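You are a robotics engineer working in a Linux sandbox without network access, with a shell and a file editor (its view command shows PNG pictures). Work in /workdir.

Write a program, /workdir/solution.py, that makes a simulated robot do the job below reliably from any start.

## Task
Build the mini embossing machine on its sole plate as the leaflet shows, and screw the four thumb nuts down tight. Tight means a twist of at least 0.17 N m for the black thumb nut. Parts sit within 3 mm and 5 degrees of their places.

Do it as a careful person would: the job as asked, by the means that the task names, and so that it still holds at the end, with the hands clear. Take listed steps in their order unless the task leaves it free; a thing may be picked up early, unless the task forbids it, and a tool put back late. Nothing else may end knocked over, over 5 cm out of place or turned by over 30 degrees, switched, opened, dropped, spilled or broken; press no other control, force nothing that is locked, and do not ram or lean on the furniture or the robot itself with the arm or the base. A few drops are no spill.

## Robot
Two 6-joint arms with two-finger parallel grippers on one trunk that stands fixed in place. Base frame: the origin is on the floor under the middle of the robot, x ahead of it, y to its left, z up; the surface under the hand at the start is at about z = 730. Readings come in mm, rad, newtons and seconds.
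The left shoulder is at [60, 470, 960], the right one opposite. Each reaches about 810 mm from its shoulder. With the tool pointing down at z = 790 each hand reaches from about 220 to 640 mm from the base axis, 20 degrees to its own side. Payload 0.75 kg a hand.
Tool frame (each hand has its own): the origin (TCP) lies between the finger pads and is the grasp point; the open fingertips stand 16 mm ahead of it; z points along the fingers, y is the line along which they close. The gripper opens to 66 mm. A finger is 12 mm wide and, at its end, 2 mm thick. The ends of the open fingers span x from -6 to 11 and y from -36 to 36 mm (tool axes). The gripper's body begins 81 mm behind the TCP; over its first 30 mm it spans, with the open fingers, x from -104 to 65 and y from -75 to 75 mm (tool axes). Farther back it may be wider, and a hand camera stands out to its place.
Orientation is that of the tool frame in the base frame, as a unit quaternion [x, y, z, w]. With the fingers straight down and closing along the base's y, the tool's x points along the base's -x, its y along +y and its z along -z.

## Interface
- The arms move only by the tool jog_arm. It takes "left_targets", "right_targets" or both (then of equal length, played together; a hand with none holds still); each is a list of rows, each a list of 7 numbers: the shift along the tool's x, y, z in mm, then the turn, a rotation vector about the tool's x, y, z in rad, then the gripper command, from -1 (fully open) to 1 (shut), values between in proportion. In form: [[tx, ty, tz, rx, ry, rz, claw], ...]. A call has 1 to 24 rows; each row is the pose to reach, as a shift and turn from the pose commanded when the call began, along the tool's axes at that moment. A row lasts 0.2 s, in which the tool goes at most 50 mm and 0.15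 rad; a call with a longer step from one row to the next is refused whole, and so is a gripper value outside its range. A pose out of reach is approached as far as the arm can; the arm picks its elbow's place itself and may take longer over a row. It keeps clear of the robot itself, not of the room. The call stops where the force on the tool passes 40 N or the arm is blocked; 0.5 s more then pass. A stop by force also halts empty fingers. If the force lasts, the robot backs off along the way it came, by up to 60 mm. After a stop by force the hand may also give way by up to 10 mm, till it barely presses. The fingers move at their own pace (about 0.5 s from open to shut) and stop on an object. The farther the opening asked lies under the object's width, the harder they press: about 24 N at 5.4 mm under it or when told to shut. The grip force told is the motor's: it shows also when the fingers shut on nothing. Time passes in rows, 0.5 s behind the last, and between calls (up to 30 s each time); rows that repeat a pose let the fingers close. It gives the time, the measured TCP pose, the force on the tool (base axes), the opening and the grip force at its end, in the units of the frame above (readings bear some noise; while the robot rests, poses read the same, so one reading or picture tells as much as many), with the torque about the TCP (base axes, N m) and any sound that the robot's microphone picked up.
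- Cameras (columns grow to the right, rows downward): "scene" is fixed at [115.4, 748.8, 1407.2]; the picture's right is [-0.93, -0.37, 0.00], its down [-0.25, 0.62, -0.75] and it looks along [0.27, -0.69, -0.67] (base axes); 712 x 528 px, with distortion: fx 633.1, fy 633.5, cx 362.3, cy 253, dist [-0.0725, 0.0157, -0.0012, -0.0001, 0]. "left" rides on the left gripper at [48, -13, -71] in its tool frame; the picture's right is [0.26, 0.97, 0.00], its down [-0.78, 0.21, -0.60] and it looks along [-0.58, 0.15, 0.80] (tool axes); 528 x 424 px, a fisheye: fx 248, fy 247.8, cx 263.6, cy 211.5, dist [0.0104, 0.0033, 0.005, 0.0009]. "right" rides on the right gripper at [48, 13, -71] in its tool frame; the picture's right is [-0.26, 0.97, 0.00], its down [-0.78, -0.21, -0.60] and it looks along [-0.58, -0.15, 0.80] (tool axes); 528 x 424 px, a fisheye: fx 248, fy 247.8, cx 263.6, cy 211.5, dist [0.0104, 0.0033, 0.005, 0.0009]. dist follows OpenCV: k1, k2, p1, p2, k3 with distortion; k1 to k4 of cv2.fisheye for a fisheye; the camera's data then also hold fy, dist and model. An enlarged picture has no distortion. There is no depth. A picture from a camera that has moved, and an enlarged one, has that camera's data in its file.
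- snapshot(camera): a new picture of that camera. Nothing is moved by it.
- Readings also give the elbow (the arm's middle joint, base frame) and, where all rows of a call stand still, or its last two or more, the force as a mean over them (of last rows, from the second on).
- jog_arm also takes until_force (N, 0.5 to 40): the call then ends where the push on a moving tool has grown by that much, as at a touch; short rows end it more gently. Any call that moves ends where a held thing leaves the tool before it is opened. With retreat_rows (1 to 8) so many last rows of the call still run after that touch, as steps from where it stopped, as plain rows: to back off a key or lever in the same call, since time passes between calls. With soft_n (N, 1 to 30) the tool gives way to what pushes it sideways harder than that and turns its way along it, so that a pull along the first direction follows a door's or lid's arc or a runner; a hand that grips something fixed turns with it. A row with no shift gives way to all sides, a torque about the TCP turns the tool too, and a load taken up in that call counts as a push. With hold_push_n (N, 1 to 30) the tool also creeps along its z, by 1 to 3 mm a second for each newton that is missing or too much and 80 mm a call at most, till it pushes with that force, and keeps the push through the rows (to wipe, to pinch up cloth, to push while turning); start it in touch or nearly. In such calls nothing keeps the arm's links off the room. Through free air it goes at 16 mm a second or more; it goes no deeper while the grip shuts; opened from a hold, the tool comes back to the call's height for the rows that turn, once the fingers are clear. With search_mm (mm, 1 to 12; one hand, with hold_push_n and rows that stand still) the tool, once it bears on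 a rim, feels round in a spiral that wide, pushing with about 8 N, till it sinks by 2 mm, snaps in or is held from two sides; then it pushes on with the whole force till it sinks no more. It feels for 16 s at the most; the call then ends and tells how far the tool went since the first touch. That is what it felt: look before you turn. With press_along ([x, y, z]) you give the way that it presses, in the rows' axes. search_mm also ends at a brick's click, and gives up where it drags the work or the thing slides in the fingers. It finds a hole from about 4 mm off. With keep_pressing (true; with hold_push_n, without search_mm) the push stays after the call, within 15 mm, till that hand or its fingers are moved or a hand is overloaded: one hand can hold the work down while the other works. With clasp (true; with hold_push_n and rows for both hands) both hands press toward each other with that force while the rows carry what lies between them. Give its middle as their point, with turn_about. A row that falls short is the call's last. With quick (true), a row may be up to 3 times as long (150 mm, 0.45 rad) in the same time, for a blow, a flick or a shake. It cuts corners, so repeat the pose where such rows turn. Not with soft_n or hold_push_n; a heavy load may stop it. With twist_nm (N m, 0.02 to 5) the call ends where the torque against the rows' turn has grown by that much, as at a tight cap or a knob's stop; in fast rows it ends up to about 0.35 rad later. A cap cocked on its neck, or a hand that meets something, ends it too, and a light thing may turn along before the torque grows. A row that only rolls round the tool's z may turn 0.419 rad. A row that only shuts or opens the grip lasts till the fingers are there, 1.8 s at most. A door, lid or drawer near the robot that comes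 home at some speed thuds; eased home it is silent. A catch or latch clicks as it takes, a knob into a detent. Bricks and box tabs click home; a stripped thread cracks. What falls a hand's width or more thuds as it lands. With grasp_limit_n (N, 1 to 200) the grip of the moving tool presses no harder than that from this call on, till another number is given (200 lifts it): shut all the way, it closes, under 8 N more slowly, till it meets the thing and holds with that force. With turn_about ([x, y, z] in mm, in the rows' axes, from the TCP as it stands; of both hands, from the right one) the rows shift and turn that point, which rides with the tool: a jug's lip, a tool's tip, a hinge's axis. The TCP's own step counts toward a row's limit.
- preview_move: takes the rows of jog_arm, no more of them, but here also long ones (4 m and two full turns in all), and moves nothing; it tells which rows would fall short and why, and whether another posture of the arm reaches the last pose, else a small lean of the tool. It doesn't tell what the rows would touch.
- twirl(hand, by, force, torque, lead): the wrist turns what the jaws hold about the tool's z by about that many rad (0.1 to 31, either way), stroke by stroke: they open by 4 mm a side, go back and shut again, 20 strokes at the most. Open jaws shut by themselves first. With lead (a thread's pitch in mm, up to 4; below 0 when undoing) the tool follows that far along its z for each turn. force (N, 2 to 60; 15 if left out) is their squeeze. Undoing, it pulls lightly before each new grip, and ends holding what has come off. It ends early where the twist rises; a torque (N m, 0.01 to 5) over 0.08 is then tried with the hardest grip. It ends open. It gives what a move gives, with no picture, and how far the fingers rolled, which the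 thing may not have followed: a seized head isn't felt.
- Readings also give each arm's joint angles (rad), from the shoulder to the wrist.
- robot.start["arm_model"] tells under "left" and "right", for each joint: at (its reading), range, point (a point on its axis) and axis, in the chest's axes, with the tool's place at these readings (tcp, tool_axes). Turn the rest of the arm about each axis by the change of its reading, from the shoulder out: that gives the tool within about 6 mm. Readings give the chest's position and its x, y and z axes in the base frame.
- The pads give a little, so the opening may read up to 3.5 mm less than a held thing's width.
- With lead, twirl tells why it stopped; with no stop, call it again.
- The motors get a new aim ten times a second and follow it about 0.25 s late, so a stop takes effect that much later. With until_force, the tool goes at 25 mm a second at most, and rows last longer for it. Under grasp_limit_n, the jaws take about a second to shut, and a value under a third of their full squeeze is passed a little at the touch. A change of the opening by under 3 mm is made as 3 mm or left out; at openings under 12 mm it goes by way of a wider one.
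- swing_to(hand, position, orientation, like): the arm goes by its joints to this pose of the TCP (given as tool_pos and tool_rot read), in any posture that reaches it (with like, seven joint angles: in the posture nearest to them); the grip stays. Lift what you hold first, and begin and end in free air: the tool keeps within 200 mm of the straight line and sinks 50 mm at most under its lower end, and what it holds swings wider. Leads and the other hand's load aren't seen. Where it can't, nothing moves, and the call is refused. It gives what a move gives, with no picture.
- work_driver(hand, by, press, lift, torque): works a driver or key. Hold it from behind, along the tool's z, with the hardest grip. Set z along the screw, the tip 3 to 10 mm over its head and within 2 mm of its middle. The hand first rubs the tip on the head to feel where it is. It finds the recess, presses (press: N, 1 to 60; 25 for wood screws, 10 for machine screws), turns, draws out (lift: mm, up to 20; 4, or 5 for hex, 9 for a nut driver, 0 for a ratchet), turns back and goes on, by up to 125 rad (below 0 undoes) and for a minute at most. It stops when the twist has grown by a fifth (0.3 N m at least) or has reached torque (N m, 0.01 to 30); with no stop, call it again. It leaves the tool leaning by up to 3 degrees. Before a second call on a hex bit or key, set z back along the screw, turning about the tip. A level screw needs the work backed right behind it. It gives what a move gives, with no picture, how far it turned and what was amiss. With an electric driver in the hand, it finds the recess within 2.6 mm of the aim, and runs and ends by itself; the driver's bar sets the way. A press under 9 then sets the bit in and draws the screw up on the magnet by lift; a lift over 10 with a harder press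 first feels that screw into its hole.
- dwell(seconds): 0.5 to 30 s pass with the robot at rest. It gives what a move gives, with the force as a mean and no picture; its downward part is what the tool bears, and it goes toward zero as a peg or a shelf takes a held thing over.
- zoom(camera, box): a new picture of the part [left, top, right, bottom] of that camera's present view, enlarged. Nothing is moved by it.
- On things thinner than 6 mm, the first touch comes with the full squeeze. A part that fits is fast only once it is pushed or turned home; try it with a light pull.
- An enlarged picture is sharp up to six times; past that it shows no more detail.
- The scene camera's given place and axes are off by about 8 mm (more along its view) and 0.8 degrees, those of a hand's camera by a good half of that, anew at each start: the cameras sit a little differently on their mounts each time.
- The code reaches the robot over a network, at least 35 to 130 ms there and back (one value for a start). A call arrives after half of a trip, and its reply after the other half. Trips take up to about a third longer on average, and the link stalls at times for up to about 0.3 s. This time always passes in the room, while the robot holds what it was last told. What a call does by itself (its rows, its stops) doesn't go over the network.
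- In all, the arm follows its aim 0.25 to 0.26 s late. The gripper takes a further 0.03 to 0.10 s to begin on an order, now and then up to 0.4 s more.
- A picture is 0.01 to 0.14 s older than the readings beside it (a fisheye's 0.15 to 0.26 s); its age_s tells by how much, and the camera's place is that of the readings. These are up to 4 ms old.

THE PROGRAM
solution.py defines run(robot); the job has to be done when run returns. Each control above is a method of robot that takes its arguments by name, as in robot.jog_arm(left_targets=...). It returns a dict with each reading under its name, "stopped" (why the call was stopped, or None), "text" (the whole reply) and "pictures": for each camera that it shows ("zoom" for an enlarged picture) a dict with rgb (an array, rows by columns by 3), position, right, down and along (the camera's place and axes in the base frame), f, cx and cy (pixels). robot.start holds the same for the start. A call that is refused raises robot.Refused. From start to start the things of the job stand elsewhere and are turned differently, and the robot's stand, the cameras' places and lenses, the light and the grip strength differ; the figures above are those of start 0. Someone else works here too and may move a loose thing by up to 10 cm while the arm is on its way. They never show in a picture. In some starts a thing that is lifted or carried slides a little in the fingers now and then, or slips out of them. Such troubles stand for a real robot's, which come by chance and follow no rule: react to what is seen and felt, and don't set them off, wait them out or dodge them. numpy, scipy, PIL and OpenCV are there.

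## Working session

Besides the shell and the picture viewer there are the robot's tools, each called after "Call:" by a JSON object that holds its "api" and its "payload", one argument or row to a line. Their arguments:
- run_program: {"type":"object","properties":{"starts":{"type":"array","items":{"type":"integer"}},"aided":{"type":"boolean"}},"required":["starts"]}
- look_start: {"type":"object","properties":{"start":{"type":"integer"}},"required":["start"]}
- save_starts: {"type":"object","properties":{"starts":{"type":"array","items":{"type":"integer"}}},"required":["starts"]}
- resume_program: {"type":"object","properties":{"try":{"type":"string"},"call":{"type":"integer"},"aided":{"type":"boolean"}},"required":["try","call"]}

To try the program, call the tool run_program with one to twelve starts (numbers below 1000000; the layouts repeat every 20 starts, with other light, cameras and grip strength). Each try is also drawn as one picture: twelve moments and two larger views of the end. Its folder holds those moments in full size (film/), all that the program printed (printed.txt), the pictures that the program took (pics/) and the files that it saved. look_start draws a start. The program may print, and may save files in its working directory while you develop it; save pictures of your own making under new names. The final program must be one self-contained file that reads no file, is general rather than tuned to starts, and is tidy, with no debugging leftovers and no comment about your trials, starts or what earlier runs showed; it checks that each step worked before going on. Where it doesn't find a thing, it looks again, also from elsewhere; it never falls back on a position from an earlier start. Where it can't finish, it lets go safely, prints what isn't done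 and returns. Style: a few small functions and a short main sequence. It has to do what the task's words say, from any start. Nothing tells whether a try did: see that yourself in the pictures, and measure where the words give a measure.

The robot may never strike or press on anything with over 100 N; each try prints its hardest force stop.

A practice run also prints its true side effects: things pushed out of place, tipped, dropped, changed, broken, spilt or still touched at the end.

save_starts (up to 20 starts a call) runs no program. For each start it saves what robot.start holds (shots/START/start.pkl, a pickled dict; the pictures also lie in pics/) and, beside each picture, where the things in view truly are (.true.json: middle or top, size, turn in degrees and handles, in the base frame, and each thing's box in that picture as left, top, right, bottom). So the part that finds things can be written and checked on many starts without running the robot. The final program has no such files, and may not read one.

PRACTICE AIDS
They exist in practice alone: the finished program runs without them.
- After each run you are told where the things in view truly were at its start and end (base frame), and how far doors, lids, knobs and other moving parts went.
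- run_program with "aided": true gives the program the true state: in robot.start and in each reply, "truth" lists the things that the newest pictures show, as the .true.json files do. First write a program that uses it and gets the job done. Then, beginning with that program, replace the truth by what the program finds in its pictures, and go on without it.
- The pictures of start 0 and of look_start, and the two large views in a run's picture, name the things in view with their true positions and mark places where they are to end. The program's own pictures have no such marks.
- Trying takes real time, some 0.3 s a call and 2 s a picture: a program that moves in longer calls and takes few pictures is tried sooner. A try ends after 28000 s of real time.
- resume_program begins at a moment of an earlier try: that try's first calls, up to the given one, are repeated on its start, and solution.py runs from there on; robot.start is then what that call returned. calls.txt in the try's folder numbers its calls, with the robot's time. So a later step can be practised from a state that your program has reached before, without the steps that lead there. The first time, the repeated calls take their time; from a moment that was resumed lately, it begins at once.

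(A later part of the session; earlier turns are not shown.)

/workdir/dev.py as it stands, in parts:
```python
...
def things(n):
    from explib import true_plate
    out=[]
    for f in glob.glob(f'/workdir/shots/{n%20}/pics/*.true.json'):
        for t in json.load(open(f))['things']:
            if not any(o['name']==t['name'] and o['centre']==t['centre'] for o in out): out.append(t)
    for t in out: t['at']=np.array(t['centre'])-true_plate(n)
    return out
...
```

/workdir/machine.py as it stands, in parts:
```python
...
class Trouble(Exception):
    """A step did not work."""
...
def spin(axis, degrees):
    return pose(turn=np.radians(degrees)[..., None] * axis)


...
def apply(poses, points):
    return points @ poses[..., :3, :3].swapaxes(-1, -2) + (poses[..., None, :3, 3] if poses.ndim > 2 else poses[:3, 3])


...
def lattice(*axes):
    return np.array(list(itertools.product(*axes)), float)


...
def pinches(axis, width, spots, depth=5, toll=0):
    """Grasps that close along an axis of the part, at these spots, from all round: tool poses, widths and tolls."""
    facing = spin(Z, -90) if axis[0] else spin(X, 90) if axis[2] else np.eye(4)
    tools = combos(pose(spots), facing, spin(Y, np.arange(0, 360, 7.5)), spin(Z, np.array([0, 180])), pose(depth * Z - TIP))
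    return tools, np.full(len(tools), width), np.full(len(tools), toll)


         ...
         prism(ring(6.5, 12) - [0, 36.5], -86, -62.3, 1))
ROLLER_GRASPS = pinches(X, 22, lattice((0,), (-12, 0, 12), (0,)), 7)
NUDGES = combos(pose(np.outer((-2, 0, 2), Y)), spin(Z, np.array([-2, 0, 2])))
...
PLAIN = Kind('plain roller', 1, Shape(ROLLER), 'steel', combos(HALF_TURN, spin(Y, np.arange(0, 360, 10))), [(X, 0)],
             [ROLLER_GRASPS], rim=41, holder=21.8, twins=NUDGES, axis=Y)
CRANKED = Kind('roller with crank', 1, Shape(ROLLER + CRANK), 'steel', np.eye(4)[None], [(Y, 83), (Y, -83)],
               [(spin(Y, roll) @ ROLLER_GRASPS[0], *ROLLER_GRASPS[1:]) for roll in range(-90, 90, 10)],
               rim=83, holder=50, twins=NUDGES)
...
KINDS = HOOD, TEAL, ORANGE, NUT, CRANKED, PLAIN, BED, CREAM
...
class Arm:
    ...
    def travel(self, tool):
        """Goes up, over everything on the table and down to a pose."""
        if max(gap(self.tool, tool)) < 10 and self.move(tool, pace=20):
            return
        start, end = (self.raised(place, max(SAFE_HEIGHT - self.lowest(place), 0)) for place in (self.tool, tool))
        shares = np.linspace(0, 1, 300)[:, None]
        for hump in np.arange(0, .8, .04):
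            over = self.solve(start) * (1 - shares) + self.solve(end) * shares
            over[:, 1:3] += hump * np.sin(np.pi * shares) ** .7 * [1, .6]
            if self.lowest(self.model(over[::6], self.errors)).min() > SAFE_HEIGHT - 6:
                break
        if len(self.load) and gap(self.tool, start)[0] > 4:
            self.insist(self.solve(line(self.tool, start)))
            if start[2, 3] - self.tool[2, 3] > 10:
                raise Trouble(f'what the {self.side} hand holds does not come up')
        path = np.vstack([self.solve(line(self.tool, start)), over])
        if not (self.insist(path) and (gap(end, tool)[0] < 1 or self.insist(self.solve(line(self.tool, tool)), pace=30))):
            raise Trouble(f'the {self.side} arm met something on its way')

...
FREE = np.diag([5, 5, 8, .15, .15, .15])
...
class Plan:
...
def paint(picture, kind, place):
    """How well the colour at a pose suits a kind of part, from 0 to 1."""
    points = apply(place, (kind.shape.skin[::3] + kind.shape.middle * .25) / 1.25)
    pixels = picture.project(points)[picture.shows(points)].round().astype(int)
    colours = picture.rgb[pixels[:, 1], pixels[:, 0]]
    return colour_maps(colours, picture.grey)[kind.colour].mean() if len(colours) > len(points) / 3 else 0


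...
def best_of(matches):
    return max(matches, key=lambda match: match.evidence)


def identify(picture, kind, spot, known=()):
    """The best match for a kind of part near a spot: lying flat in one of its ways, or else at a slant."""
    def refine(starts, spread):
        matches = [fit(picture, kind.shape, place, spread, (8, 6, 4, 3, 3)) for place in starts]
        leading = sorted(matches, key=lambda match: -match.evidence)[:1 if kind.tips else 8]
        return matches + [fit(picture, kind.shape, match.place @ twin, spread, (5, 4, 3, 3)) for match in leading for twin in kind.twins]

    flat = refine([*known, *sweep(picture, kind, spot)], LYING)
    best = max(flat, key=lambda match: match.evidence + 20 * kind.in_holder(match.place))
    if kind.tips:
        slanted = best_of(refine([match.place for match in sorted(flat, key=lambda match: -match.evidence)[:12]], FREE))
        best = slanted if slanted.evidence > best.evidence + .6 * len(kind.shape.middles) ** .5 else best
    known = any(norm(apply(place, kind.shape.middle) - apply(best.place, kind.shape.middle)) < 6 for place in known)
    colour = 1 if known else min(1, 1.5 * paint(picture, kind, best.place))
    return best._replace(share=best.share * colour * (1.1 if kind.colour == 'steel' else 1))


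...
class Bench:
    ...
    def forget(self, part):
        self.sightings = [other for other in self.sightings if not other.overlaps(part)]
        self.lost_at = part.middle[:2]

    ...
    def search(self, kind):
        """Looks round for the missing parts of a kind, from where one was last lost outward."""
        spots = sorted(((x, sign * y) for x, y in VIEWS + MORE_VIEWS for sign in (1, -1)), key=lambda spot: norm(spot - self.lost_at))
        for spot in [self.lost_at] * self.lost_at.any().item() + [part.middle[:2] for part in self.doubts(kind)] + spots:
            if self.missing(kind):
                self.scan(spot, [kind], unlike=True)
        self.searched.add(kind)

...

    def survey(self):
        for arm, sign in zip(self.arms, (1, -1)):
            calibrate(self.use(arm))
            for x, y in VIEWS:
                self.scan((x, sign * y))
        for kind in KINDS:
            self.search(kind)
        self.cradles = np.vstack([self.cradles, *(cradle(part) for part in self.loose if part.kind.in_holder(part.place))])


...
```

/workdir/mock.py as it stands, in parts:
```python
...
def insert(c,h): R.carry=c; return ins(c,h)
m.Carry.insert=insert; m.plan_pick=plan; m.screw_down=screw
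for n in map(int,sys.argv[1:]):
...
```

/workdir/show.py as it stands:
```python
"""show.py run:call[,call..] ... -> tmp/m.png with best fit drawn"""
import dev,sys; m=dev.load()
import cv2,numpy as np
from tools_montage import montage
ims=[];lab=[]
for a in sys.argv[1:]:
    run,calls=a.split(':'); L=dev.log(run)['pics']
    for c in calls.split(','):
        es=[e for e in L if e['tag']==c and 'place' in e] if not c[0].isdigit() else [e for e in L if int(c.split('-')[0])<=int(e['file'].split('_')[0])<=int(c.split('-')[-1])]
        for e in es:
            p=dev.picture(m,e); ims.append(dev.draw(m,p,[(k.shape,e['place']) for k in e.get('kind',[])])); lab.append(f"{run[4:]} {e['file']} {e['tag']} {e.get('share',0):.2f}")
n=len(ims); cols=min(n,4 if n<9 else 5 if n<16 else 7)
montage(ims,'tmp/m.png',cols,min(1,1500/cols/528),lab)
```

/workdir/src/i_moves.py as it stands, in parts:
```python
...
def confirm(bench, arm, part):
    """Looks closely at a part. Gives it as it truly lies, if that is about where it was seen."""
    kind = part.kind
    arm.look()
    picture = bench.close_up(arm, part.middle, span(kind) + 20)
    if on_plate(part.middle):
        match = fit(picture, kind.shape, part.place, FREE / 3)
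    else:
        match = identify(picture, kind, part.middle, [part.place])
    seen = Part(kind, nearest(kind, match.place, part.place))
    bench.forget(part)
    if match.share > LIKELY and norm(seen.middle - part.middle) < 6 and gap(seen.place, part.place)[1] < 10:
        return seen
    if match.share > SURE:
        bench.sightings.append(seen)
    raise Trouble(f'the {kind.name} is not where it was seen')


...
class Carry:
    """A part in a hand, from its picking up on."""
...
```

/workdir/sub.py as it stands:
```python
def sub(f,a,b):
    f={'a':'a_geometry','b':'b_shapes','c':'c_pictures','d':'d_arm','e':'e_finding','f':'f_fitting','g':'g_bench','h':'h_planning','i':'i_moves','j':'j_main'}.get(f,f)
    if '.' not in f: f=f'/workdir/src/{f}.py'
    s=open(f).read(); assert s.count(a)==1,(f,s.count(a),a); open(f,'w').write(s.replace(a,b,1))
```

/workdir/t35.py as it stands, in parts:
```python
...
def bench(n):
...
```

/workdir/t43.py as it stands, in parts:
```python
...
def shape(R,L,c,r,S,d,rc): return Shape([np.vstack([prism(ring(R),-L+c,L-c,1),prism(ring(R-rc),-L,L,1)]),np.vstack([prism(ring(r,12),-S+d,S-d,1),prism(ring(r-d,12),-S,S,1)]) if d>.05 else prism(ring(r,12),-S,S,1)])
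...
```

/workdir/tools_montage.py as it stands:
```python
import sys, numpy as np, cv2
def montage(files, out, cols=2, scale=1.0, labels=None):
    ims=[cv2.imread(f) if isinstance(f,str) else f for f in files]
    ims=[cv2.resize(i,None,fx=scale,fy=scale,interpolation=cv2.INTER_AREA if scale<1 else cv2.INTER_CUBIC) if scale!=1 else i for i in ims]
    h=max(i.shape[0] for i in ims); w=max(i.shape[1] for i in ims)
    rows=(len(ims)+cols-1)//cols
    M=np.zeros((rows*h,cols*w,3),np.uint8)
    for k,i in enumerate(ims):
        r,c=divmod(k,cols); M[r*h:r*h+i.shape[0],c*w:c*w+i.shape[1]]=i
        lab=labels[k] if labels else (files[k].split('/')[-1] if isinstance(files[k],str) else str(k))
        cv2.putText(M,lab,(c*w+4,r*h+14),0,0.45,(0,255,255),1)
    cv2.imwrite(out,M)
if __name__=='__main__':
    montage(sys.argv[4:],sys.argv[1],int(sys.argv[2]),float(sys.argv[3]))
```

```bash
cd /workdir; grep -v '   jog' runs/029_start117/log.txt | awk -F'[][ ]' '($2>=360 && $2<=440)||($2>=675 && $2<=720)' | cut -c1-200; echo;  grep -v '   jog' runs/029_start107/log.txt | awk -F'[][ ]' '($2>=110 && $2<=200)||($2>=340 && $2<=375)' | cut -c1-200; awk -F'[][ ]' '($2>=345 && $2<=357)' runs/029_start107/log.txt | cut -c1-200
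```

```text
[363 t=454]  confirm [-1.1  0.1  0.5  0.   0.  -0.2] share 0.88
[371 t=464]  held [ 1.1 -0.3 -3.  14.1  0.   2.4] share 0.78
[371 t=464] PUT None
[376 t=472]  lower True [-0.3  1.3  0.3]
[379 t=477] SAY Trying again: the roller with crank is not held in a way that gets it to its seat.
[379 t=477] [checkpoint : call 379, t=477]
[379 t=477] PICK roller with crank [  20. -266.   34.] share 1.00 tilt 0 ('right', 'lean', 18, 'w', 22.0, 'open', 40.0, 'cost', 1.8, 'seat', 'skew', 0)
[384 t=484]  confirm [-0.1  1.3 -0.2  0.   0.  -0.1] share 0.77
[391 t=494]  held [-0.   0.1 -2.9 14.5 -0.1  2.7] share 0.69
[391 t=494] PUT None
[396 t=503]  lower True [0.8 0.8 2.7]
[399 t=507] SAY Trying again: the roller with crank is not held in a way that gets it to its seat.
[399 t=507] [checkpoint : call 399, t=507]
[399 t=507] PICK roller with crank [  20. -265.   33.] share 1.00 tilt 0 ('right', 'lean', 20, 'w', 22.0, 'open', 40.0, 'cost', 1.9, 'seat', 'skew', 0)
[404 t=514]  confirm [ 0.2  0.8  0.3 -0.  -0.   0.7] share 0.83
[410 t=523]  held [ 0.5 -2.2  0.5  1.  -0.  -0.5] share 0.77
[410 t=523] PUT (array([ 0.,  0., 72.]), 'lean', 20, 'seat')
[415 t=530]  held [-0.2 -0.1  0.4  0.3  0.   0. ] share 0.72
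[423 t=540]  lower True [0.5 0.5 0.1]
[423 t=540]  insert True [ 0.6  0.5  0.1  0.  -0.3  0.1]
[428 t=545]  inspect [ 0.3  0.9  0.3  2.  -0.9  0.6] share 0.78
[428 t=545] [checkpoint : call 428, t=545]
[428 t=545] PICK orange bearing block [ 64. 352.  12.] share 0.93 tilt 0 ('left', 'lean', 15, 'w', 14.0, 'open', 32.0, 'cost', 1.7, 'seat', 'skew', 0)
[433 t=552]  confirm [-0.1 -1.2 -0.1  0.  -0.   0.1] share 0.81
[676 t=1035]  screwed (True, np.float64(6.208333333333333)) grip 32.7
[681 t=1039]  inspect [-0.1  0.8  1.1 -2.1 -0.7  5. ] share 0.79
[681 t=1039] [checkpoint : call 681, t=1039]
[681 t=1039] PICK thumb nut [-171. -417.   -7.] share 0.71 tilt 0 ('right', 'lean', 15, 'w', 23.0, 'open', 41.0, 'cost', 1.5, 'seat', 'skew', 0)
[686 t=1045] SAY Trying again: the thumb nut is not where it was seen.
[686 t=1045] [checkpoint : call 686, t=1045]
[686 t=1045] PICK thumb nut [-171. -417.   -6.] share 1.00 tilt 180 ('right', 'lean', 45, 'w', 23.0, 'open', 33.0, 'cost', 13.4, 'stop', 'skew', 0)
[691 t=1055]  confirm [ 0.3  0.6  0.1  0.  -0.   0. ] share 0.79
[697 t=1062]  held [-0.   0.6 -0.9  0.3 -0.2  0.3] share 0.65
[697 t=1062] PUT (array([-140.,  -59.,   11.]), 'lean', 45, 'stop')
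[702 t=1072]  held [ 0.5 -0.3  1.2 -0.2  1.4 -0.2] share 0.58
[706 t=1078]  lower True [-0.2 -0.6  1. ]
[709 t=1082] [checkpoint : call 709, t=1082]
[709 t=1082] PICK thumb nut [-145.  -50.   11.] share 1.00 tilt 90 ('right', 'lean', 22, 'w', 23.0, 'open', 41.0, 'cost', 4.0, 'seat', 'skew', 0)
[714 t=1091]  confirm [-0.1 -2.7 -0.7 -0.6  0.1 -0. ] share 0.76

[111 t=114] SURVEY 15 ['teal b 0.94 d5 tilt 86/90']
[111 t=114] [checkpoint : call 111, t=114]
[111 t=114] PICK teal bearing block [ 162. -304.  -14.] share 0.94 tilt 86 ('right', 'lean', 18, 'w', 20.0, 'open', 62.0, 'cost', 27.3, 'stop', 'skew', 50)
[115 t=122]  confirm [ 3.4  4.2 -0.1  3.6  0.1  0.3] share 0.96
[126 t=136] SAY Trying again: the fingers missed the teal bearing block.
[126 t=136] scan [ 162. -304.] teal bearing block
[130 t=146] [checkpoint : call 130, t=146]
[130 t=146] PICK teal bearing block [ 154. -336.  -10.] share 0.91 tilt 90 ('right', 'lean', 22, 'w', 20.0, 'open', 62.0, 'cost', 19.8, 'seat', 'skew', 50)
[134 t=155]  confirm [ 0.4 -0.3  0.8 -0.  -0.2  0. ] share 0.78
[143 t=166]  held [  0.1  -0.1  16.4  -3.1 -51.5  -5.3] share 0.71
[143 t=166] PUT (array([-136.,   -5.,    7.]), 'lean', 17, 'stop')
[148 t=177]  held [ 0.1  0.4 -0.1  0.3 -0.2 -0.6] share 0.72
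[151 t=182]  lower True [ 0.2 -0.4  0.3]
[154 t=186] [checkpoint : call 154, t=186]
[154 t=186] PICK teal bearing block [-145.    0.    7.] share 1.00 tilt 90 ('left', 'lean', 15, 'w', 20.0, 'open', 38.0, 'cost', 11.4, 'seat', 'skew', 0)
[159 t=196] SAY Trying again: the teal bearing block is not where it was seen.
[159 t=196] [checkpoint : call 159, t=196]
[159 t=196] PICK teal bearing block [-152.  154.   10.] share 0.89 tilt 0 ('left', 'lean', 15, 'w', 14.0, 'open', 32.0, 'cost', 2.3, 'seat', 'skew', 0)
[163 t=203]  confirm [-0.5 -1.3 -0.1  0.   0.  -0.2] share 0.94
[171 t=213]  held [ 0.3 -0.3  1.   0.1  0.3  0.3] share 0.92
[171 t=213] PUT (array([ 0., 46., 16.]), 'lean', 15, 'seat')
[176 t=219]  held [-0.1  0.   0.   0.  -0.2  0. ] share 0.89
[189 t=235]  lower True [ 0.6  0.2 -1.8]
[189 t=235]  insert True [ 0.6  0.2 -1.8  0.1  0.1 -0.1]
[194 t=240]  inspect [-0.2  0.7 -0.1  1.   0.1 -0.1] share 0.92
[194 t=240] [checkpoint : call 194, t=240]
[194 t=240] PICK teal bearing block [-147.   -7.    7.] share 1.00 tilt 87 ('right', 'lean', 7, 'w', 20.0, 'open', 38.0, 'cost', 12.3, 'seat', 'skew', 0)
[199 t=248]  confirm [-0.2  0.7 -0.3  2.7 -0.2 -0.8] share 0.99
[344 t=449]  lower True [ 0.4 -0.3  0.7]
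[344 t=449]  insert True [ 0.3 -0.1  0.6  0.3  0.3 -0.1]
[349 t=454]  inspect [ 0.1 -0.5  0.1 -0.3  0.5  0.3] share 0.90
[349 t=454] [checkpoint : call 349, t=454]
[349 t=454] PICK cream bearing block [ 26. 135.  21.] share 0.92 tilt 180 ('left', 'lean', 37, 'w', 14.0, 'open', 32.0, 'cost', 7.7, 'seat', 'skew', 0)
[353 t=459]  confirm [-1.  -1.6 -0.2  0.1 -0.   0. ] share 0.88
[357 t=464] SAY Trying again: the fingers missed the cream bearing block.
[357 t=464] scan [ 26. 135.] cream bearing block
[362 t=467] [checkpoint : call 362, t=467]
[362 t=467] PICK cream bearing block [ 27. 134.  21.] share 0.94 tilt 0 ('left', 'lean', 0, 'w', 14.0, 'open', 32.0, 'cost', 6.9, 'stop', 'skew', 0)
[367 t=480]  confirm [ 0.  -1.1  0.1 -0.   0.   0.1] share 0.88
[372 t=486]  held [ 0.2 -0.4 -0.1 -0.2 -0.2  0. ] share 0.83
[372 t=486] PUT (array([-145.,    0.,   42.]), 'lean', 0, 'stop')
[345 t=450]    jog l 1 tip [-11.3  45.1  57.6] lean 15 w 19.9 F [-4.1  4.9  2.2] M [-0.1   0.01 -0.03] 
[346 t=452]    jog l 7 tip [-17.2  44.  117. ] lean 15 w 19.9 F [-0.8  0.3 -7. ] M [-0.24 -0.32 -0.01] 
[347 t=454]    jog l 1 tip [-17.5  43.4 118.2] lean 15 w 65.5 F [ 1.  -1.8 -5.8] M [-0.1   0.    0.01] 
[349 t=454]  inspect [ 0.1 -0.5  0.1 -0.3  0.5  0.3] share 0.90
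[349 t=454] [checkpoint : call 349, t=454]
[349 t=454] PICK cream bearing block [ 26. 135.  21.] share 0.92 tilt 180 ('left', 'lean', 37, 'w', 14.0, 'open', 32.0, 'cost', 7.7, 'seat', 'skew', 0)
[350 t=457]    jog l 11 tip [ 36.3 159.1 147.5] lean 38 w 65.5 F [-24.6   8.3  -1.6] M [ 0.03 -0.25  0.15] 
[351 t=459]    jog l 4 tip [ 40.3 154.3  77. ] lean 38 w 65.5 F [-26.7  10.5   2.3] M [ 0.04  0.33 -0.2 ] 
[353 t=459]  confirm [-1.  -1.6 -0.2  0.1 -0.   0. ] share 0.88
[354 t=461]    jog l 3 tip [ 47.  152.3  88. ] lean 37 w 31.5 F [11.4 -4.7  2.1] M [ 0.13  0.14 -0.13] stopped in row 4 (left hand): the force on the tool passed its limit at 40 N (the readings are fr
[355 t=461]    jog l 1 tip [ 45.4 152.9  84.2] lean 37 w 31.5 F [15.9 -5.   1.5] M [ 0.09  0.31 -0.23] 
[356 t=463]    jog l 6 tip [ 40.1 161.1 137.4] lean 37 w 31.5 F [ 32.  -11.1  -0.8] M [ 0.15  0.17 -0.16] 
[357 t=464]    jog l 1 tip [ 40.9 160.9 144.7] lean 37 w 65.5 F [-15.6   4.1  -4.4] M [ 0.01 -0.32  0.2 ] 
[357 t=464] SAY Trying again: the fingers missed the cream bearing block.
[357 t=464] scan [ 26. 135.] cream bearing block
```

```bash
cd /workdir; grep -v '   jog' runs/029_start101/log.txt | awk -F'[][ ]' '($2>=700 && $2<=800)||($2>=1110 && $2<=1330)' | cut -c1-200 | awk '/scan/{n++; next} {if(n) print "   ("n" scans)"; n=0; print}'; echo;  grep -v '   jog' runs/029_start107/log.txt | awk -F'[][ ]' '($2>=580 && $2<=650)||($2>=1015 && $2<=1170)' | cut -c1-200| awk '/scan/{n++; next} {if(n) print "   ("n" scans)"; n=0; print}'; grep -h SURVEY runs/029*/log.txt
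```

```text
[705 t=945]  inspect [ 1.4 -0.9  6.5 -1.3 -1.  -0.6] share 0.28
[705 t=945] SAY Trying again: the thumb nut does not sit in its place.
   (22 scans)
[1117 t=1903]  screwed (True, np.float64(6.25)) grip 32.9
[1125 t=1910]  inspect [-0.5  0.4  0.2  1.5 -0.2 -1.7] share 0.48
[1125 t=1910] [checkpoint : call 1125, t=1910]
[1125 t=1910] PICK thumb nut [ 51. -79.  11.] share 0.66 tilt 62 ('right', 'lean', 31, 'w', 23.0, 'open', 33.0, 'cost', 11.2, 'stop', 'skew', 0)
[1130 t=1920] SAY Trying again: the thumb nut is not where it was seen.
   (27 scans)
[1233 t=2076] [checkpoint : call 1233, t=2076]
[1233 t=2076] PICK thumb nut [ 52. -79.  11.] share 0.64 tilt 62 ('right', 'lean', 19, 'w', 23.0, 'open', 33.0, 'cost', 11.1, 'stop', 'skew', 0)
[1238 t=2084] SAY Trying again: the thumb nut is not where it was seen.

[582 t=788]  inspect [-0.1  0.7  6.8  1.2 -1.2 -1.6] share 0.31
[582 t=788] SAY Trying again: the thumb nut does not sit in its place.
   (13 scans)
[1019 t=1794]  screwed (True, np.float64(6.111111111111111)) grip 32.6
[1024 t=1798]  inspect [-0.  -0.4  0.  -2.7 -0.2 -4. ] share 0.68
[1024 t=1798] [checkpoint : call 1024, t=1798]
[1024 t=1798] PICK thumb nut [-64. -56.  11.] share 0.61 tilt 90 ('right', 'lean', 45, 'w', 23.0, 'open', 41.0, 'cost', 10.0, 'stop', 'skew', 0)
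[1028 t=1804] SAY Trying again: the thumb nut is not where it was seen.
   (16 scans)
[1102 t=1887] [checkpoint : call 1102, t=1887]
[1102 t=1887] PICK thumb nut [ -75. -477.   -6.] share 0.72 tilt 90 ('right', 'lean', 0, 'w', 23.0, 'open', 41.0, 'cost', 7.5, 'stop', 'skew', 0)
[1106 t=1896]  confirm [ 0.4  0.2 -1.4  0.1  0.1  0. ] share 0.78
[1113 t=1905]  held [-0.4 -0.4 -0.3 -0.2  0.8 -0. ] share 0.81
[1113 t=1905] PUT (array([-145.,   -9.,    6.]), 'lean', 28, 'stop')
[1118 t=1913]  held [-0.  -0.  -0.  -0.1  0.   0. ] share 0.81
[1125 t=1921]  lower True [0.9 0.4 1.8]
[1128 t=1925] [checkpoint : call 1128, t=1925]
[1128 t=1925] PICK thumb nut [-145.    0.   11.] share 1.00 tilt 62 ('left', 'lean', 39, 'w', 23.0, 'open', 41.0, 'cost', 2.3, 'seat', 'skew', 0)
[1133 t=1932] SAY Trying again: the thumb nut is not where it was seen.
   (4 scans)
[1151 t=1956] [checkpoint : call 1151, t=1956]
[1151 t=1956] PICK thumb nut [-144.    8.   12.] share 0.80 tilt 90 ('left', 'lean', 23, 'w', 23.0, 'open', 41.0, 'cost', 3.5, 'seat', 'skew', 0)
[1155 t=1961]  confirm [ 0.2  0.1 -1.   0.  -0.6 -0. ] share 0.71
[1163 t=1971]  held [ 0.3  0.6  0.2  0.1 -0.6  0. ] share 0.80
[1163 t=1971] PUT (array([-28.,  46., 109.]), 'lean', 68, 'seat')
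[1168 t=1978]  held [-0.   0.   0.   0.1 -0.   0. ] share 0.79
[262 t=273] SURVEY 15 []
[119 t=104] SURVEY 15 []
[155 t=146] SURVEY 15 ['feed b 0.78 d659 tilt 85/8']
[111 t=114] SURVEY 15 ['teal b 0.94 d5 tilt 86/90']
[165 t=186] SURVEY 15 []
[101 t=108] SURVEY 15 []
[106 t=118] SURVEY 15 []
[120 t=121] SURVEY 15 ['feed b 0.80 d1 tilt 160/20']
[144 t=188] SURVEY 15 []
[126 t=118] SURVEY 15 ['thumb  0.71 d1 tilt 0/180']
```

```bash
cd /workdir; grep -v '   jog' runs/029_start117/log.txt | awk -F'[][ ]' '($2>=200 && $2<=300)' | cut -c1-200; awk -F'[][ ]' '($2>=358 && $2<=372)' runs/029_start117/log.txt | cut -c1-200; python3 show.py 029_start117:363,371,384,391,404,410; grep -h -A3 'PICK roller with' runs/02[89]*/log.txt | grep PICK | wc -l; for f in runs/02[789]*/log.txt; do grep -v '   jog' $f | grep -A2 'PICK roller with' | grep 'PICK\|held' | cut -c1-150| tr '\n' ' ' | sed 's/PICK roller with crank//g; s/share//g; s/\[[0-9]* t=[0-9]*\]//g'; echo; done
```

```text
[202 t=212]  confirm [ 1.3 -0.6 -0.2 -0.   0.  -0.1] share 0.88
[208 t=220]  held [-0.5 -0.4 -1.1 -0.4 -0.   0.1] share 0.80
[208 t=220] PUT (array([ 0.,  0., 30.]), 'lean', 50, 'seat')
[214 t=230]  held [-0.1  0.   0.  -0.3  0.   0. ] share 0.77
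[221 t=240]  lower True [-0.6 -0.3 -0.3]
[221 t=240]  insert True [-0.6  0.3 -0.3 -0.   0.2 -0.3]
[226 t=244]  inspect [-0.7  0.8  0.1  0.4 -0.2 -0. ] share 0.91
[226 t=244] [checkpoint : call 226, t=244]
[226 t=244] PICK feed bed [-136.  357.   15.] share 0.88 tilt 0 ('left', 'lean', 15, 'w', 58.0, 'open', 66.0, 'cost', 2.1, 'seat', 'skew', 0)
[231 t=252]  confirm [-0.1 -0.2  0.3 -0.  -0.  -0.1] share 0.90
[236 t=260]  held [-0.1  0.6  0.  -0.  -0.6  0.1] share 0.88
[236 t=260] PUT (array([-41.,   0.,  10.]), 'lean', 16, 'seat')
[241 t=267]  held [-0.1 -0.1  0.1 -0.   0.3  0. ] share 0.89
[248 t=276]  lower False [ 0.9 -1.7  7.5]
[249 t=278]  FELT ['the left tool went since the first touch: [-0.2, 0.8, -6.8]']
[250 t=278]  held [ 0.2 -0.   0.  -0.1 -0.4  0. ] share 0.89
[251 t=279]  insert True [ 0.  -0.1  1.1  0.  -0.  -0.2]
[256 t=283]  inspect [-0.3 -0.6 -0.1 -0.  -0.3 -0.5] share 0.89
[256 t=283] [checkpoint : call 256, t=283]
[256 t=283] PICK feed bed [ 22. 257.  15.] share 0.82 tilt 0 ('left', 'lean', 30, 'w', 56.0, 'open', 66.0, 'cost', 10.0, 'seat', 'skew', 0)
[260 t=291]  confirm [-0.1 -0.2  0.1  0.  -0.  -0.1] share 0.88
[270 t=303]  held [-0.6  0.7  0.2  0.1  0.1  0.2] share 0.81
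[270 t=303] PUT (array([41.,  0., 16.]), 'lean', 30, 'seat')
[275 t=310]  held [ 0.  -0.   0.1 -0.3  0.   0.1] share 0.82
[283 t=320]  lower True [0.8 0.8 2.1]
[284 t=325]  FELT ['the left tool went since the first touch: [-1.5, 0.7, -6.9]']
[285 t=325]  held [ 0.1  0.2  0.2  0.5 -0.1 -0.1] share 0.85
[286 t=326]  insert True [-0.8  0.7 -6.2  0.2 -0.2 -0.3]
[291 t=331]  inspect [-0.2  0.2 -0.  -0.3 -0.5 -0.5] share 0.89
[291 t=331] [checkpoint : call 291, t=331]
[291 t=331] PICK cream bearing block [-98. 222.  21.] share 0.87 tilt 180 ('left', 'lean', 15, 'w', 14.0, 'open', 32.0, 'cost', 1.0, 'seat', 'skew', 0)
[295 t=336]  confirm [ 1.5  1.2 -0.3 -0.1 -0.   0.2] share 0.86
[358 t=445]  inspect [-1.2  0.8 -0.4  0.6  0.1 -0.3] share 0.76
[358 t=445] [checkpoint : call 358, t=445]
[358 t=445] PICK roller with crank [  21. -266.   33.] share 0.95 tilt 0 ('right', 'lean', 18, 'w', 22.0, 'open', 40.0, 'cost', 1.5, 'seat', 'skew', 0)
[359 t=449]    jog l 13 tip [ -9.  344.5 241.2] lean 13 w 65.9 F [14.2 -5.4  1.5] M [ 0.02 -0.35 -0.01] 
[360 t=453]    jog r 14 tip [  18.3 -243.4  141.3] lean 18 w 65.9 F [-10.   -6.1   0.6] M [-0.15  0.19  0.14] 
[361 t=454]    jog r 3 tip [  17.9 -243.1   92.1] lean 18 w 65.9 F [2.5 0.8 6.3] M [-0.14  0.29  0.09] 
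[363 t=454]  confirm [-1.1  0.1  0.5  0.   0.  -0.2] share 0.88
[364 t=456]    jog r 2 tip [  18.4 -241.3   68.9] lean 18 w 40.0 F [3.2 1.3 4.3] M [-0.04  0.31 -0.03] 
[365 t=457]    jog r 2 tip [  17.6 -241.1   68.6] lean 18 w 40.0 F [ 7.2  3.4 -6.1] M [ 0.02 -0.25 -0.02] 
[366 t=458]    jog r 2 tip [  18.2 -241.2   71. ] lean 18 w 40.0 F [ 5.8  2.1 -6.5] M [ 0.03  0.16 -0.06] 
[367 t=460]    jog r 5 tip [  22.7 -237.8   49.3] lean 18 w 40.0 F [-7.1 -4.5  3.4] M [-0.1   0.25  0.09] 
[368 t=461]    jog r 2 tip [  21.2 -237.4   48.4] lean 18 w 40.0 F [3.7 0.9 4.5] M [0.03 0.01 0.  ] 
[369 t=462]    jog r 1 tip [  20.9 -237.3   48.2] lean 18 w 21.5 F [4.8 1.8 7.5] M [-0.18  0.31  0.16] 
[370 t=464]    jog r 6 tip [  16.6 -240.7   91.8] lean 17 w 21.5 F [ -0.8   1.  -11.4] M [ 0.16 -0.25 -0.09] 
[371 t=464]  held [ 1.1 -0.3 -3.  14.1  0.   2.4] share 0.78
[371 t=464] PUT None
[372 t=467]    jog r 2 tip [  20.  -238.6   96.1] lean 18 w 21.5 F [  2.8   0.  -10. ] M [-0.01  0.25 -0.01] 
22
  [  22. -267.   33.]  0.95 tilt 0 ('right', 'lean', 12, 'w', 22.0, 'open', 40.0, 'cost', 0.8, 'seat', 'skew', 0   held [ 0.4 -0.1 -0.2  0.  -0.   0.5]  0.82 

  [  22. -265.   33.]  0.93 tilt 0 ('right', 'lean', 0, 'w', 22.0, 'open', 40.0, 'cost', 0.6, 'seat', 'skew', 0)   held [ 0.4 -0.3  0.5 -0.1 -0.   0.2]  0.76 
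  [  21. -267.   33.]  0.93 tilt 0 ('right', 'lean', 25, 'w', 22.0, 'open', 40.0, 'cost', 2.1, 'seat', 'skew', 0   held [ 0.4  0.5 -0.5 -0.5 -0.  -0.1]  0.73 
  [  22. -266.   33.]  0.94 tilt 0 ('right', 'lean', 7, 'w', 22.0, 'open', 40.0, 'cost', 0.8, 'seat', 'skew', 0)   held [ 0.4  0.8  1.  -0.3 -0.1  0.1]  0.83 
  [  21. -267.   33.]  0.95 tilt 0 ('right', 'lean', 25, 'w', 22.0, 'open', 40.0, 'cost', 2.3, 'seat', 'skew', 0   held [ 0.5  0.6 -0.5 -0.2  0.1 -0.2]  0.75 

  [  21. -266.   33.]  0.94 tilt 0 ('right', 'lean', 25, 'w', 22.0, 'open', 40.0, 'cost', 2.3, 'seat', 'skew', 0   held [ 0.4  0.2 -0.1 -0.4  0.1 -0.2]  0.74 
  [  22. -266.   33.]  0.94 tilt 0 ('right', 'lean', 7, 'w', 22.0, 'open', 40.0, 'cost', 0.9, 'seat', 'skew', 0)   held [ 0.3 -0.1  0.3  0.7 -0.  -0.1]  0.77 
  [  21. -266.   33.]  0.94 tilt 0 ('right', 'lean', 25, 'w', 22.0, 'open', 40.0, 'cost', 2.3, 'seat', 'skew', 0   held [ 0.4 -0.2 -0.1  0.5  0.   0.4]  0.75 
  [  22. -267.   33.]  0.91 tilt 0 ('right', 'lean', 12, 'w', 22.0, 'open', 40.0, 'cost', 0.8, 'seat', 'skew', 0   held [ 0.2 -0.2  0.3  0.3  0.   0.1]  0.76 
  [  21. -267.   33.]  0.92 tilt 0 ('right', 'lean', 21, 'w', 22.0, 'open', 40.0, 'cost', 1.5, 'seat', 'skew', 0   held [ 0.2 -0.  -0.1  0.3 -0.   0. ]  0.76 
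  [  21. -267.   33.]  0.92 tilt 0 ('right', 'lean', 25, 'w', 22.0, 'open', 40.0, 'cost', 2.3, 'seat', 'skew', 0   held [ 0.5  0.7 -0.5 -0.2 -0.  -0.3]  0.71 
  [  21. -267.   33.]  0.92 tilt 0 ('right', 'lean', 25, 'w', 22.0, 'open', 40.0, 'cost', 2.2, 'seat', 'skew', 0   held [ 0.6  0.5 -0.5 -0.5 -0.1 -0.2]  0.78 
  [  21. -266.   33.]  0.92 tilt 0 ('right', 'lean', 12, 'w', 22.0, 'open', 40.0, 'cost', 1.4, 'seat', 'skew', 0   held [0.2 0.3 1.  0.7 0.  0.2]  0.75 
  [  21. -267.   33.]  0.94 tilt 0 ('right', 'lean', 25, 'w', 22.0, 'open', 40.0, 'cost', 2.3, 'seat', 'skew', 0   held [-0.5 -0.1  2.3  6.2 -0.   2.5]  0.80 
  [  21. -267.   33.]  0.91 tilt 0 ('right', 'lean', 25, 'w', 22.0, 'open', 40.0, 'cost', 2.2, 'seat', 'skew', 0   held [ 0.5 -0.2 -0.5 -0.3  0.1 -0. ]  0.70 
  [  21. -267.   33.]  0.94 tilt 0 ('right', 'lean', 18, 'w', 22.0, 'open', 40.0, 'cost', 1.4, 'seat', 'skew', 0   held [ 0.4  0.6  0.2  2.4 -0.   0.9]  0.78 
  [  21. -267.   33.]  0.93 tilt 0 ('right', 'lean', 25, 'w', 22.0, 'open', 40.0, 'cost', 2.2, 'seat', 'skew', 0   held [ 0.5  0.1 -0.4 -0.3  0.1 -0.1]  0.76 
  [  20. -266.   33.]  0.95 tilt 0 ('right', 'lean', 12, 'w', 22.0, 'open', 40.0, 'cost', 0.9, 'seat', 'skew', 0   [  21. -266.   34.]  0.82 tilt 0 ('right', 'lean', 10, 'w', 22.0, 'open', 40.0, 'cost', 1.1, 'seat', 'skew', 0   held [-0.4 -0.   0.7  0.4 -4.1  0.1]  0.74 

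  [  21. -267.   33.]  0.96 tilt 0 ('right', 'lean', 25, 'w', 22.0, 'open', 40.0, 'cost', 2.3, 'seat', 'skew', 0   held [ 0.5 -0.2 -0.4 -0.2 -0.   0.3]  0.77 
  [  21. -265.   33.]  0.95 tilt 0 ('right', 'lean', 0, 'w', 22.0, 'open', 40.0, 'cost', 0.6, 'seat', 'skew', 0)   held [ 0.3 -0.   0.5  0.2  0.  -0.1]  0.81 
  [  21. -267.   33.]  0.95 tilt 0 ('right', 'lean', 25, 'w', 22.0, 'open', 40.0, 'cost', 2.2, 'seat', 'skew', 0   held [ 0.4 -0.2 -0.7 -0.   0.   0.2]  0.75 
  [  20. -265.   33.]  0.90 tilt 0 ('right', 'lean', 8, 'w', 22.0, 'open', 40.0, 'cost', 0.8, 'seat', 'skew', 0)   held [ 0.3 -0.4  0.3  0.1  0.  -0. ]  0.74 
  [  21. -267.   33.]  0.93 tilt 0 ('right', 'lean', 25, 'w', 22.0, 'open', 40.0, 'cost', 2.3, 'seat', 'skew', 0   held [ 0.7 -0.2 -0.8 -0.4 -0.   0. ]  0.73 
  [  21. -267.   33.]  0.95 tilt 0 ('right', 'lean', 21, 'w', 22.0, 'open', 40.0, 'cost', 1.6, 'seat', 'skew', 0   held [0.4 0.  0.1 0.1 0.  0. ]  0.79 
  [  21. -266.   33.]  0.95 tilt 0 ('right', 'lean', 18, 'w', 22.0, 'open', 40.0, 'cost', 1.5, 'seat', 'skew', 0   held [ 1.1 -0.3 -3.  14.1  0.   2.4]  0.78   [  20. -266.   34.]  1.00 tilt 0 ('right', 'lean', 18, 'w', 22.0, 'open', 40.0, 'cost', 1.8, 'seat', 'skew', 0   held [-0.   0.1 -2.9 14.5 -0.1  2.7]  0.69   [  20. -265.   33.]  1.00 tilt 0 ('right', 'lean', 20, 'w', 22.0, 'open', 40.0, 'cost', 1.9, 'seat', 'skew', 0   held [ 0.5 -2.2  0.5  1.  -0.  -0.5]  0.77 
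```

View /workdir/tmp/m.png

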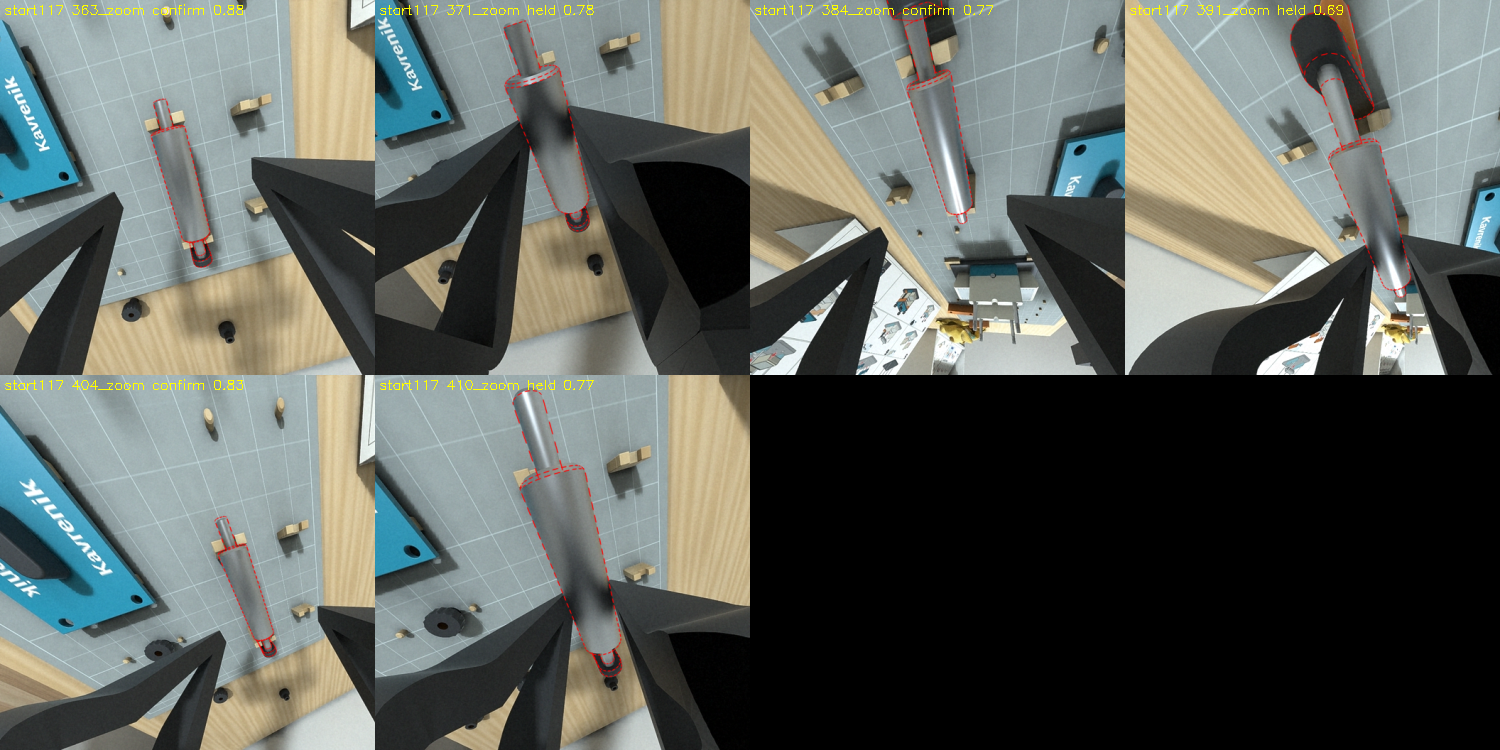

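```bash
cd /workdir; cat > tmp/e3.py <<'E'
import sys; sys.path.insert(0,'/workdir')
from sub import sub
sub('b',"ROLLER_GRASPS = pinches(X, 22, lattice((0,), (-12, 0, 12), (0,)), 7)","PLAIN_GRASPS, CRANK_GRASPS = (pinches(X, 22, np.outer(along, Y), 7) for along in ((-12, 0, 12), (-16, -8, 0)))")
sub('b',"[ROLLER_GRASPS], rim=41","[PLAIN_GRASPS], rim=41")
sub('b',"[(spin(Y, roll) @ ROLLER_GRASPS[0], *ROLLER_GRASPS[1:]) for","[(spin(Y, roll) @ CRANK_GRASPS[0], *CRANK_GRASPS[1:]) for")
sub('f','''    if kind.tips:
        slanted = best_of(refine([match.place for match in sorted(flat, key=lambda match: -match.evidence)[:12]], FREE))
        best = slanted if slanted.evidence > best.evidence + .6 * len(kind.shape.middles) ** .5 else best
    known = any(norm(apply(place, kind.shape.middle) - apply(best.place, kind.shape.middle)) < 6 for place in known)
    colour = 1 if known else min(1, 1.5 * paint(picture, kind, best.place))
    return best._replace(share=best.share * colour * (1.1 if kind.colour == 'steel' else 1))''','''    trust = 1
    if kind.tips:
        slanted = best_of(refine([match.place for match in sorted(flat, key=lambda match: -match.evidence)[:12]], FREE))
        best = slanted if slanted.evidence > best.evidence + .6 * len(kind.shape.middles) ** .5 else best
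        trust = np.clip(4 * best.evidence / norm(kind.shape.steps[kind.shape.sharp], axis=1).sum(), 0, 1) ** .5
    known = any(norm(apply(place, kind.shape.middle) - apply(best.place, kind.shape.middle)) < 6 for place in known)
    trust = 1 if known else trust * min(1, 1.5 * paint(picture, kind, best.place))
    return best._replace(share=best.share * trust * (1.1 if kind.colour == 'steel' else 1))''')
sub('f','''lying flat in one of its ways, or else at a slant."""''','''lying flat in one of its ways, or else at a slant.
    Unless it is at a known pose, it counts for less where little of it shows or the colour is wrong."""''')
sub('g','''    def survey(self):''','''    def look_again(self, part):
        """Forgets all that was seen around a part and finds it anew."""
        self.sightings = [other for other in self.sightings if norm(other.middle - part.middle) > 90]
        self.lost_at = part.middle[:2]
        for kind in KINDS:
            self.search(kind)

    def survey(self):''')
sub('i','''            bench.forget(part)
            raise Trouble(f'no grasp''','''            bench.look_again(part)
            raise Trouble(f'no grasp''')
sub('d',"arm met something on its way","arm was stopped on its way")
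E
python3 tmp/e3.py; export OPENBLAS_NUM_THREADS=1; python3 dev.py; python3 - <<'E'
s=open('/workdir/mock.py').read()
if 'NUTMOCK' not in s:
    s=s.replace("m.Carry.insert=insert;","""fr=m.Carry.feel_rod  # NUTMOCK
def feel(c,h,o): fr(c,h,o); return 110
m.Carry.feel_rod=feel
m.Carry.insert=insert;""")
    open('/workdir/mock.py','w').write(s)
E
(timeout 560 python3 mock.py 0 1 2 3 4 5 6 7 8 9 > tmp/mockA.txt 2>&1 &) ; timeout 560 python3 mock.py 10 11 12 13 14 15 16 17 18 19 > tmp/mockB.txt 2>&1; sleep 20; cat tmp/mockA.txt tmp/mockB.txt
```

```text
Traceback (most recent call last):
  File "/workdir/mock.py", line 2, in <module>
    from t35 import *
  File "/workdir/t35.py", line 3, in <module>
    from devrun import *
  File "/workdir/devrun.py", line 6, in <module>
    NAME={'teal bearing block':TEAL,'cream bearing block':CREAM,'orange bearing block':ORANGE,'plain steel roller':PLAIN,'roller with crank':CRANKED,'cream feed bed':BED,'teal machine hood':HOOD,'black thumb nut':NUT}
                               ^^^^
NameError: name 'TEAL' is not defined
```

```bash
cd /workdir; export OPENBLAS_NUM_THREADS=1; sleep 5; timeout 500 python3 mock.py 10 11 12 13 14 15 16 17 18 19 > tmp/mockB.txt 2>&1; cat tmp/mockA.txt tmp/mockB.txt
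```

```text
0 built 15 moves 16 calls 401 sim 733 cpu 23 {'feed b hand': (2, -1.2), 'thumb  hand': (1, -0.9), 'thumb  limit2': (3, -0.11)}
Trying again: no grasp takes the thumb nut to its seat.
Stopped: the thumb nut could not be built in. Not built in: thumb nut.
1 built 12 moves 15 calls 287 sim 518 cpu 55 {'feed b hand': (6, -1.5)}
2 built 15 moves 16 calls 405 sim 784 cpu 52 {'feed b hand': (6, -1.5)}
3 built 15 moves 20 calls 469 sim 857 cpu 34 {'feed b hand': (4, -1.2)}
4 built 15 moves 19 calls 451 sim 839 cpu 38 {'feed b hand': (2, -1.5)}
5 built 15 moves 16 calls 401 sim 768 cpu 18 {'feed b hand': (4, -1.4)}
6 built 15 moves 16 calls 407 sim 784 cpu 19 {'feed b hand': (4, -1.4)}
7 built 15 moves 18 calls 438 sim 834 cpu 25 {'feed b hand': (6, -2.1)}
8 built 15 moves 18 calls 429 sim 781 cpu 28 {}
10 built 15 moves 16 calls 398 sim 733 cpu 22 {'feed b hand': (6, -1.5)}
11 built 15 moves 16 calls 400 sim 757 cpu 48 {'feed b hand': (4, -1.5)}
12 built 15 moves 17 calls 423 sim 799 cpu 27 {'feed b hand': (2, -1.2), 'thumb  limit2': (5, -0.26)}
13 built 15 moves 16 calls 407 sim 773 cpu 16 {'feed b hand': (6, -2.1), 'orange limit4': (16, -0.16)}
14 built 15 moves 16 calls 402 sim 745 cpu 24 {'feed b hand': (6, -1.5), 'orange limit4': (5, -0.09)}
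15 built 15 moves 15 calls 384 sim 731 cpu 42 {'feed b hand': (4, -1.4)}
16 built 15 moves 17 calls 417 sim 768 cpu 18 {'feed b hand': (6, -2.1)}
17 built 15 moves 18 calls 435 sim 816 cpu 23 {'feed b hand': (4, -1.4)}
18 built 15 moves 19 calls 453 sim 837 cpu 40 {'feed b hand': (6, -1.4)}
19 built 15 moves 15 calls 386 sim 729 cpu 12 {'feed b hand': (6, -3.0)}
```

```bash
cd /workdir; cat tmp/mockA.txt | tail -4; ps aux | grep mock | head; cat t35.py | head -40; grep -v '   jog' runs/029_start101/log.txt | grep 'PICK thumb\|PUT' | tail -22 | cut -c1-190
```

```text
6 built 15 moves 16 calls 407 sim 784 cpu 19 {'feed b hand': (4, -1.4)}
7 built 15 moves 18 calls 438 sim 834 cpu 25 {'feed b hand': (6, -2.1)}
8 built 15 moves 18 calls 429 sim 781 cpu 28 {}
9 built 15 moves 16 calls 399 sim 749 cpu 15 {'feed b hand': (6, -1.5)}
agent    10212  0.0  0.0   4320  2656 ?        S    19:41   0:00 grep mock
"""offline feasibility on true layouts"""
import dev; m=dev.load()
from devrun import *
from explib import true_plate
import re,glob,pickle
V=os.environ.get('V')
def bench(n):
    b=Bench(dev.Fake(n))
    for a in b.arms: a.errors[:3]=a.shoulder-true_plate(n)
    for t in dev.things(n):
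        if t['name'] not in NAME: continue
        k=NAME[t['name']]; at=t['at'].copy(); R=spin(Z,t['yaw']+90); tilt=t['tilt']
        if k is PLAIN: pass
        elif k is NUT or tilt>60: R=R@spin(X,tilt)
        elif tilt>2:
            inside=np.r_[at[:2]-BOARD[0],BOARD[1]-at[:2]]; R=spin([-Y,X,Y,-X][inside.argmin()],tilt)@R
        p=Part(k,pose(at)@R@pose(-k.shape.middle),.9)
        if not any(q.kind is k and norm(q.middle-p.middle)<10 for q in b.sightings): b.sightings.append(p)
    b.cradles=np.vstack([cradle(p) for p in b.loose]); b.pegs=dev.restore(dev.Proxy(type('R',(),dict(start=None,Refused=None))),'019_start0',110).pegs
    return b
def lean(T): return np.degrees(np.arccos(-T[2,2].clip(-1,1)))
if __name__=='__main__':
  for n in map(int,sys.argv[1:]):
    b=bench(n); out=[]; t0=time.time()
    for kind,seats in LEAFLET:
        seats=list(seats)
        for part in sorted([p for p in b.loose if p.kind is kind],key=lambda p:-abs(p.middle[1]))[:len(seats)]:
            s=''
            for i in range(4):
                mv=plan_pick(b,part,seats)
                if mv is None:
                    s+=f' FAIL({part.middle.round()},tilt{lean(-part.place):.0f})'
                    b.forget(part); b.built.append(Part(kind,seats.pop())); break
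                arm,take,grasp,_,_=mv; cost,put,width=b.dev; sk=np.degrees(vector(nearest(kind,take.place,part.place)@inv(part.place))[3:]); sk=np.array([norm(sk[:2]),0,sk[2]]).round()
                if i==0: s+=f'{kind.name[:2]}{cost:.0f}'
                s+=f' {arm.side[0].upper()}{width:.0f}:{lean(take.tool):.0f}>{lean(put.tool):.0f}'+(f'sk{sk[0]:.0f},{sk[2]:.0f}o{take.opening:.0f}' if sk.any() else '')
                b.forget(part)
                if put.seat is not None:
                    lift=put.place[2,3]-put.seat[2,3]
                    if kind is not NUT and lift>.1: s+=f'^{lift:.0f}'
[474 t=599] PUT (array([-145.,    0.,    0.]), 'lean', 17, 'stop')
[497 t=641] PUT (array([  0., -46.,  30.]), 'lean', 22, 'seat')
[531 t=692] PUT (array([ 0.,  0., 72.]), 'lean', 25, 'seat')
[561 t=734] PUT (array([ 0., 46., 72.]), 'lean', 23, 'seat')
[589 t=766] PUT (array([  0., -46.,  72.]), 'lean', 43, 'seat')
[621 t=817] PUT (array([ 0.,  0., 96.]), 'lean', 37, 'seat')
[639 t=835] PICK thumb nut [ -75. -417.   -6.] share 0.74 tilt 180 ('right', 'lean', 45, 'w', 23.0, 'open', 33.0, 'cost', 13.3, 'stop', 'skew', 0)
[651 t=850] PUT (array([-145.,  -10.,   11.]), 'lean', 45, 'stop')
[664 t=872] PICK thumb nut [-145.    0.   11.] share 1.00 tilt 90 ('left', 'lean', 45, 'w', 23.0, 'open', 41.0, 'cost', 3.6, 'seat', 'skew', 0)
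[677 t=892] PUT (array([ 28., -46., 109.]), 'lean', 45, 'seat')
[821 t=1099] PICK thumb nut [  27. -385.   -6.] share 0.74 tilt 90 ('right', 'lean', 45, 'w', 23.0, 'open', 33.0, 'cost', 4.3, 'seat', 'skew', 0)
[835 t=1121] PUT (array([ 28.,  46., 109.]), 'lean', 45, 'seat')
[930 t=1387] PICK thumb nut [ -26. -367.   10.] share 0.78 tilt 0 ('right', 'lean', 30, 'w', 23.0, 'open', 41.0, 'cost', 2.1, 'seat', 'skew', 0)
[940 t=1403] PUT (array([ 28., -46., 109.]), 'lean', 30, 'seat')
[1031 t=1648] PICK thumb nut [ -20. -320.   11.] share 0.76 tilt 0 ('right', 'lean', 15, 'w', 23.0, 'open', 41.0, 'cost', 1.3, 'seat', 'skew', 0)
[1042 t=1661] PUT (array([-28., -46., 109.]), 'lean', 16, 'seat')
[1125 t=1910] PICK thumb nut [ 51. -79.  11.] share 0.66 tilt 62 ('right', 'lean', 31, 'w', 23.0, 'open', 33.0, 'cost', 11.2, 'stop', 'skew', 0)
[1233 t=2076] PICK thumb nut [ 52. -79.  11.] share 0.64 tilt 62 ('right', 'lean', 19, 'w', 23.0, 'open', 33.0, 'cost', 11.1, 'stop', 'skew', 0)
[1338 t=2257] PICK thumb nut [ 53. -78.  11.] share 0.67 tilt 62 ('right', 'lean', 38, 'w', 23.0, 'open', 33.0, 'cost', 13.8, 'stop', 'skew', 0)
[1352 t=2276] PUT (array([-145.,  -59.,    6.]), 'lean', 36, 'stop')
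[1363 t=2296] PICK thumb nut [-145.  -50.   11.] share 1.00 tilt 62 ('left', 'lean', 32, 'w', 23.0, 'open', 41.0, 'cost', 2.1, 'seat', 'skew', 0)
[1378 t=2318] PUT (array([-28.,  46., 109.]), 'lean', 31, 'seat')
```

```bash
cd /workdir; export OPENBLAS_NUM_THREADS=1; timeout 300 python3 t35.py 1 2>&1 | tail -8; python3 - <<'E'
import dev
for t in dev.things(1):
    if 'nut' in t['name']: print(t['at'],t['yaw'],t['tilt'])
E
```

```text
1 15 48s te11 R14:48>45sk18,-0o24 | fe13 L56:45>45^8 | cr11 L14:23>15sk18,-0o56 R14:23>23 | th15 R23:45>45 L23:45>45 | th FAIL([  26. -387.   -5.],tilt90)
[ -20. -320.   10.] -13.0 0
[  26. -387.   -5.] 155.0 90
[ -25. -365.   10.] 96.0 0
[ -76. -417.   -7.] 173.0 180
```

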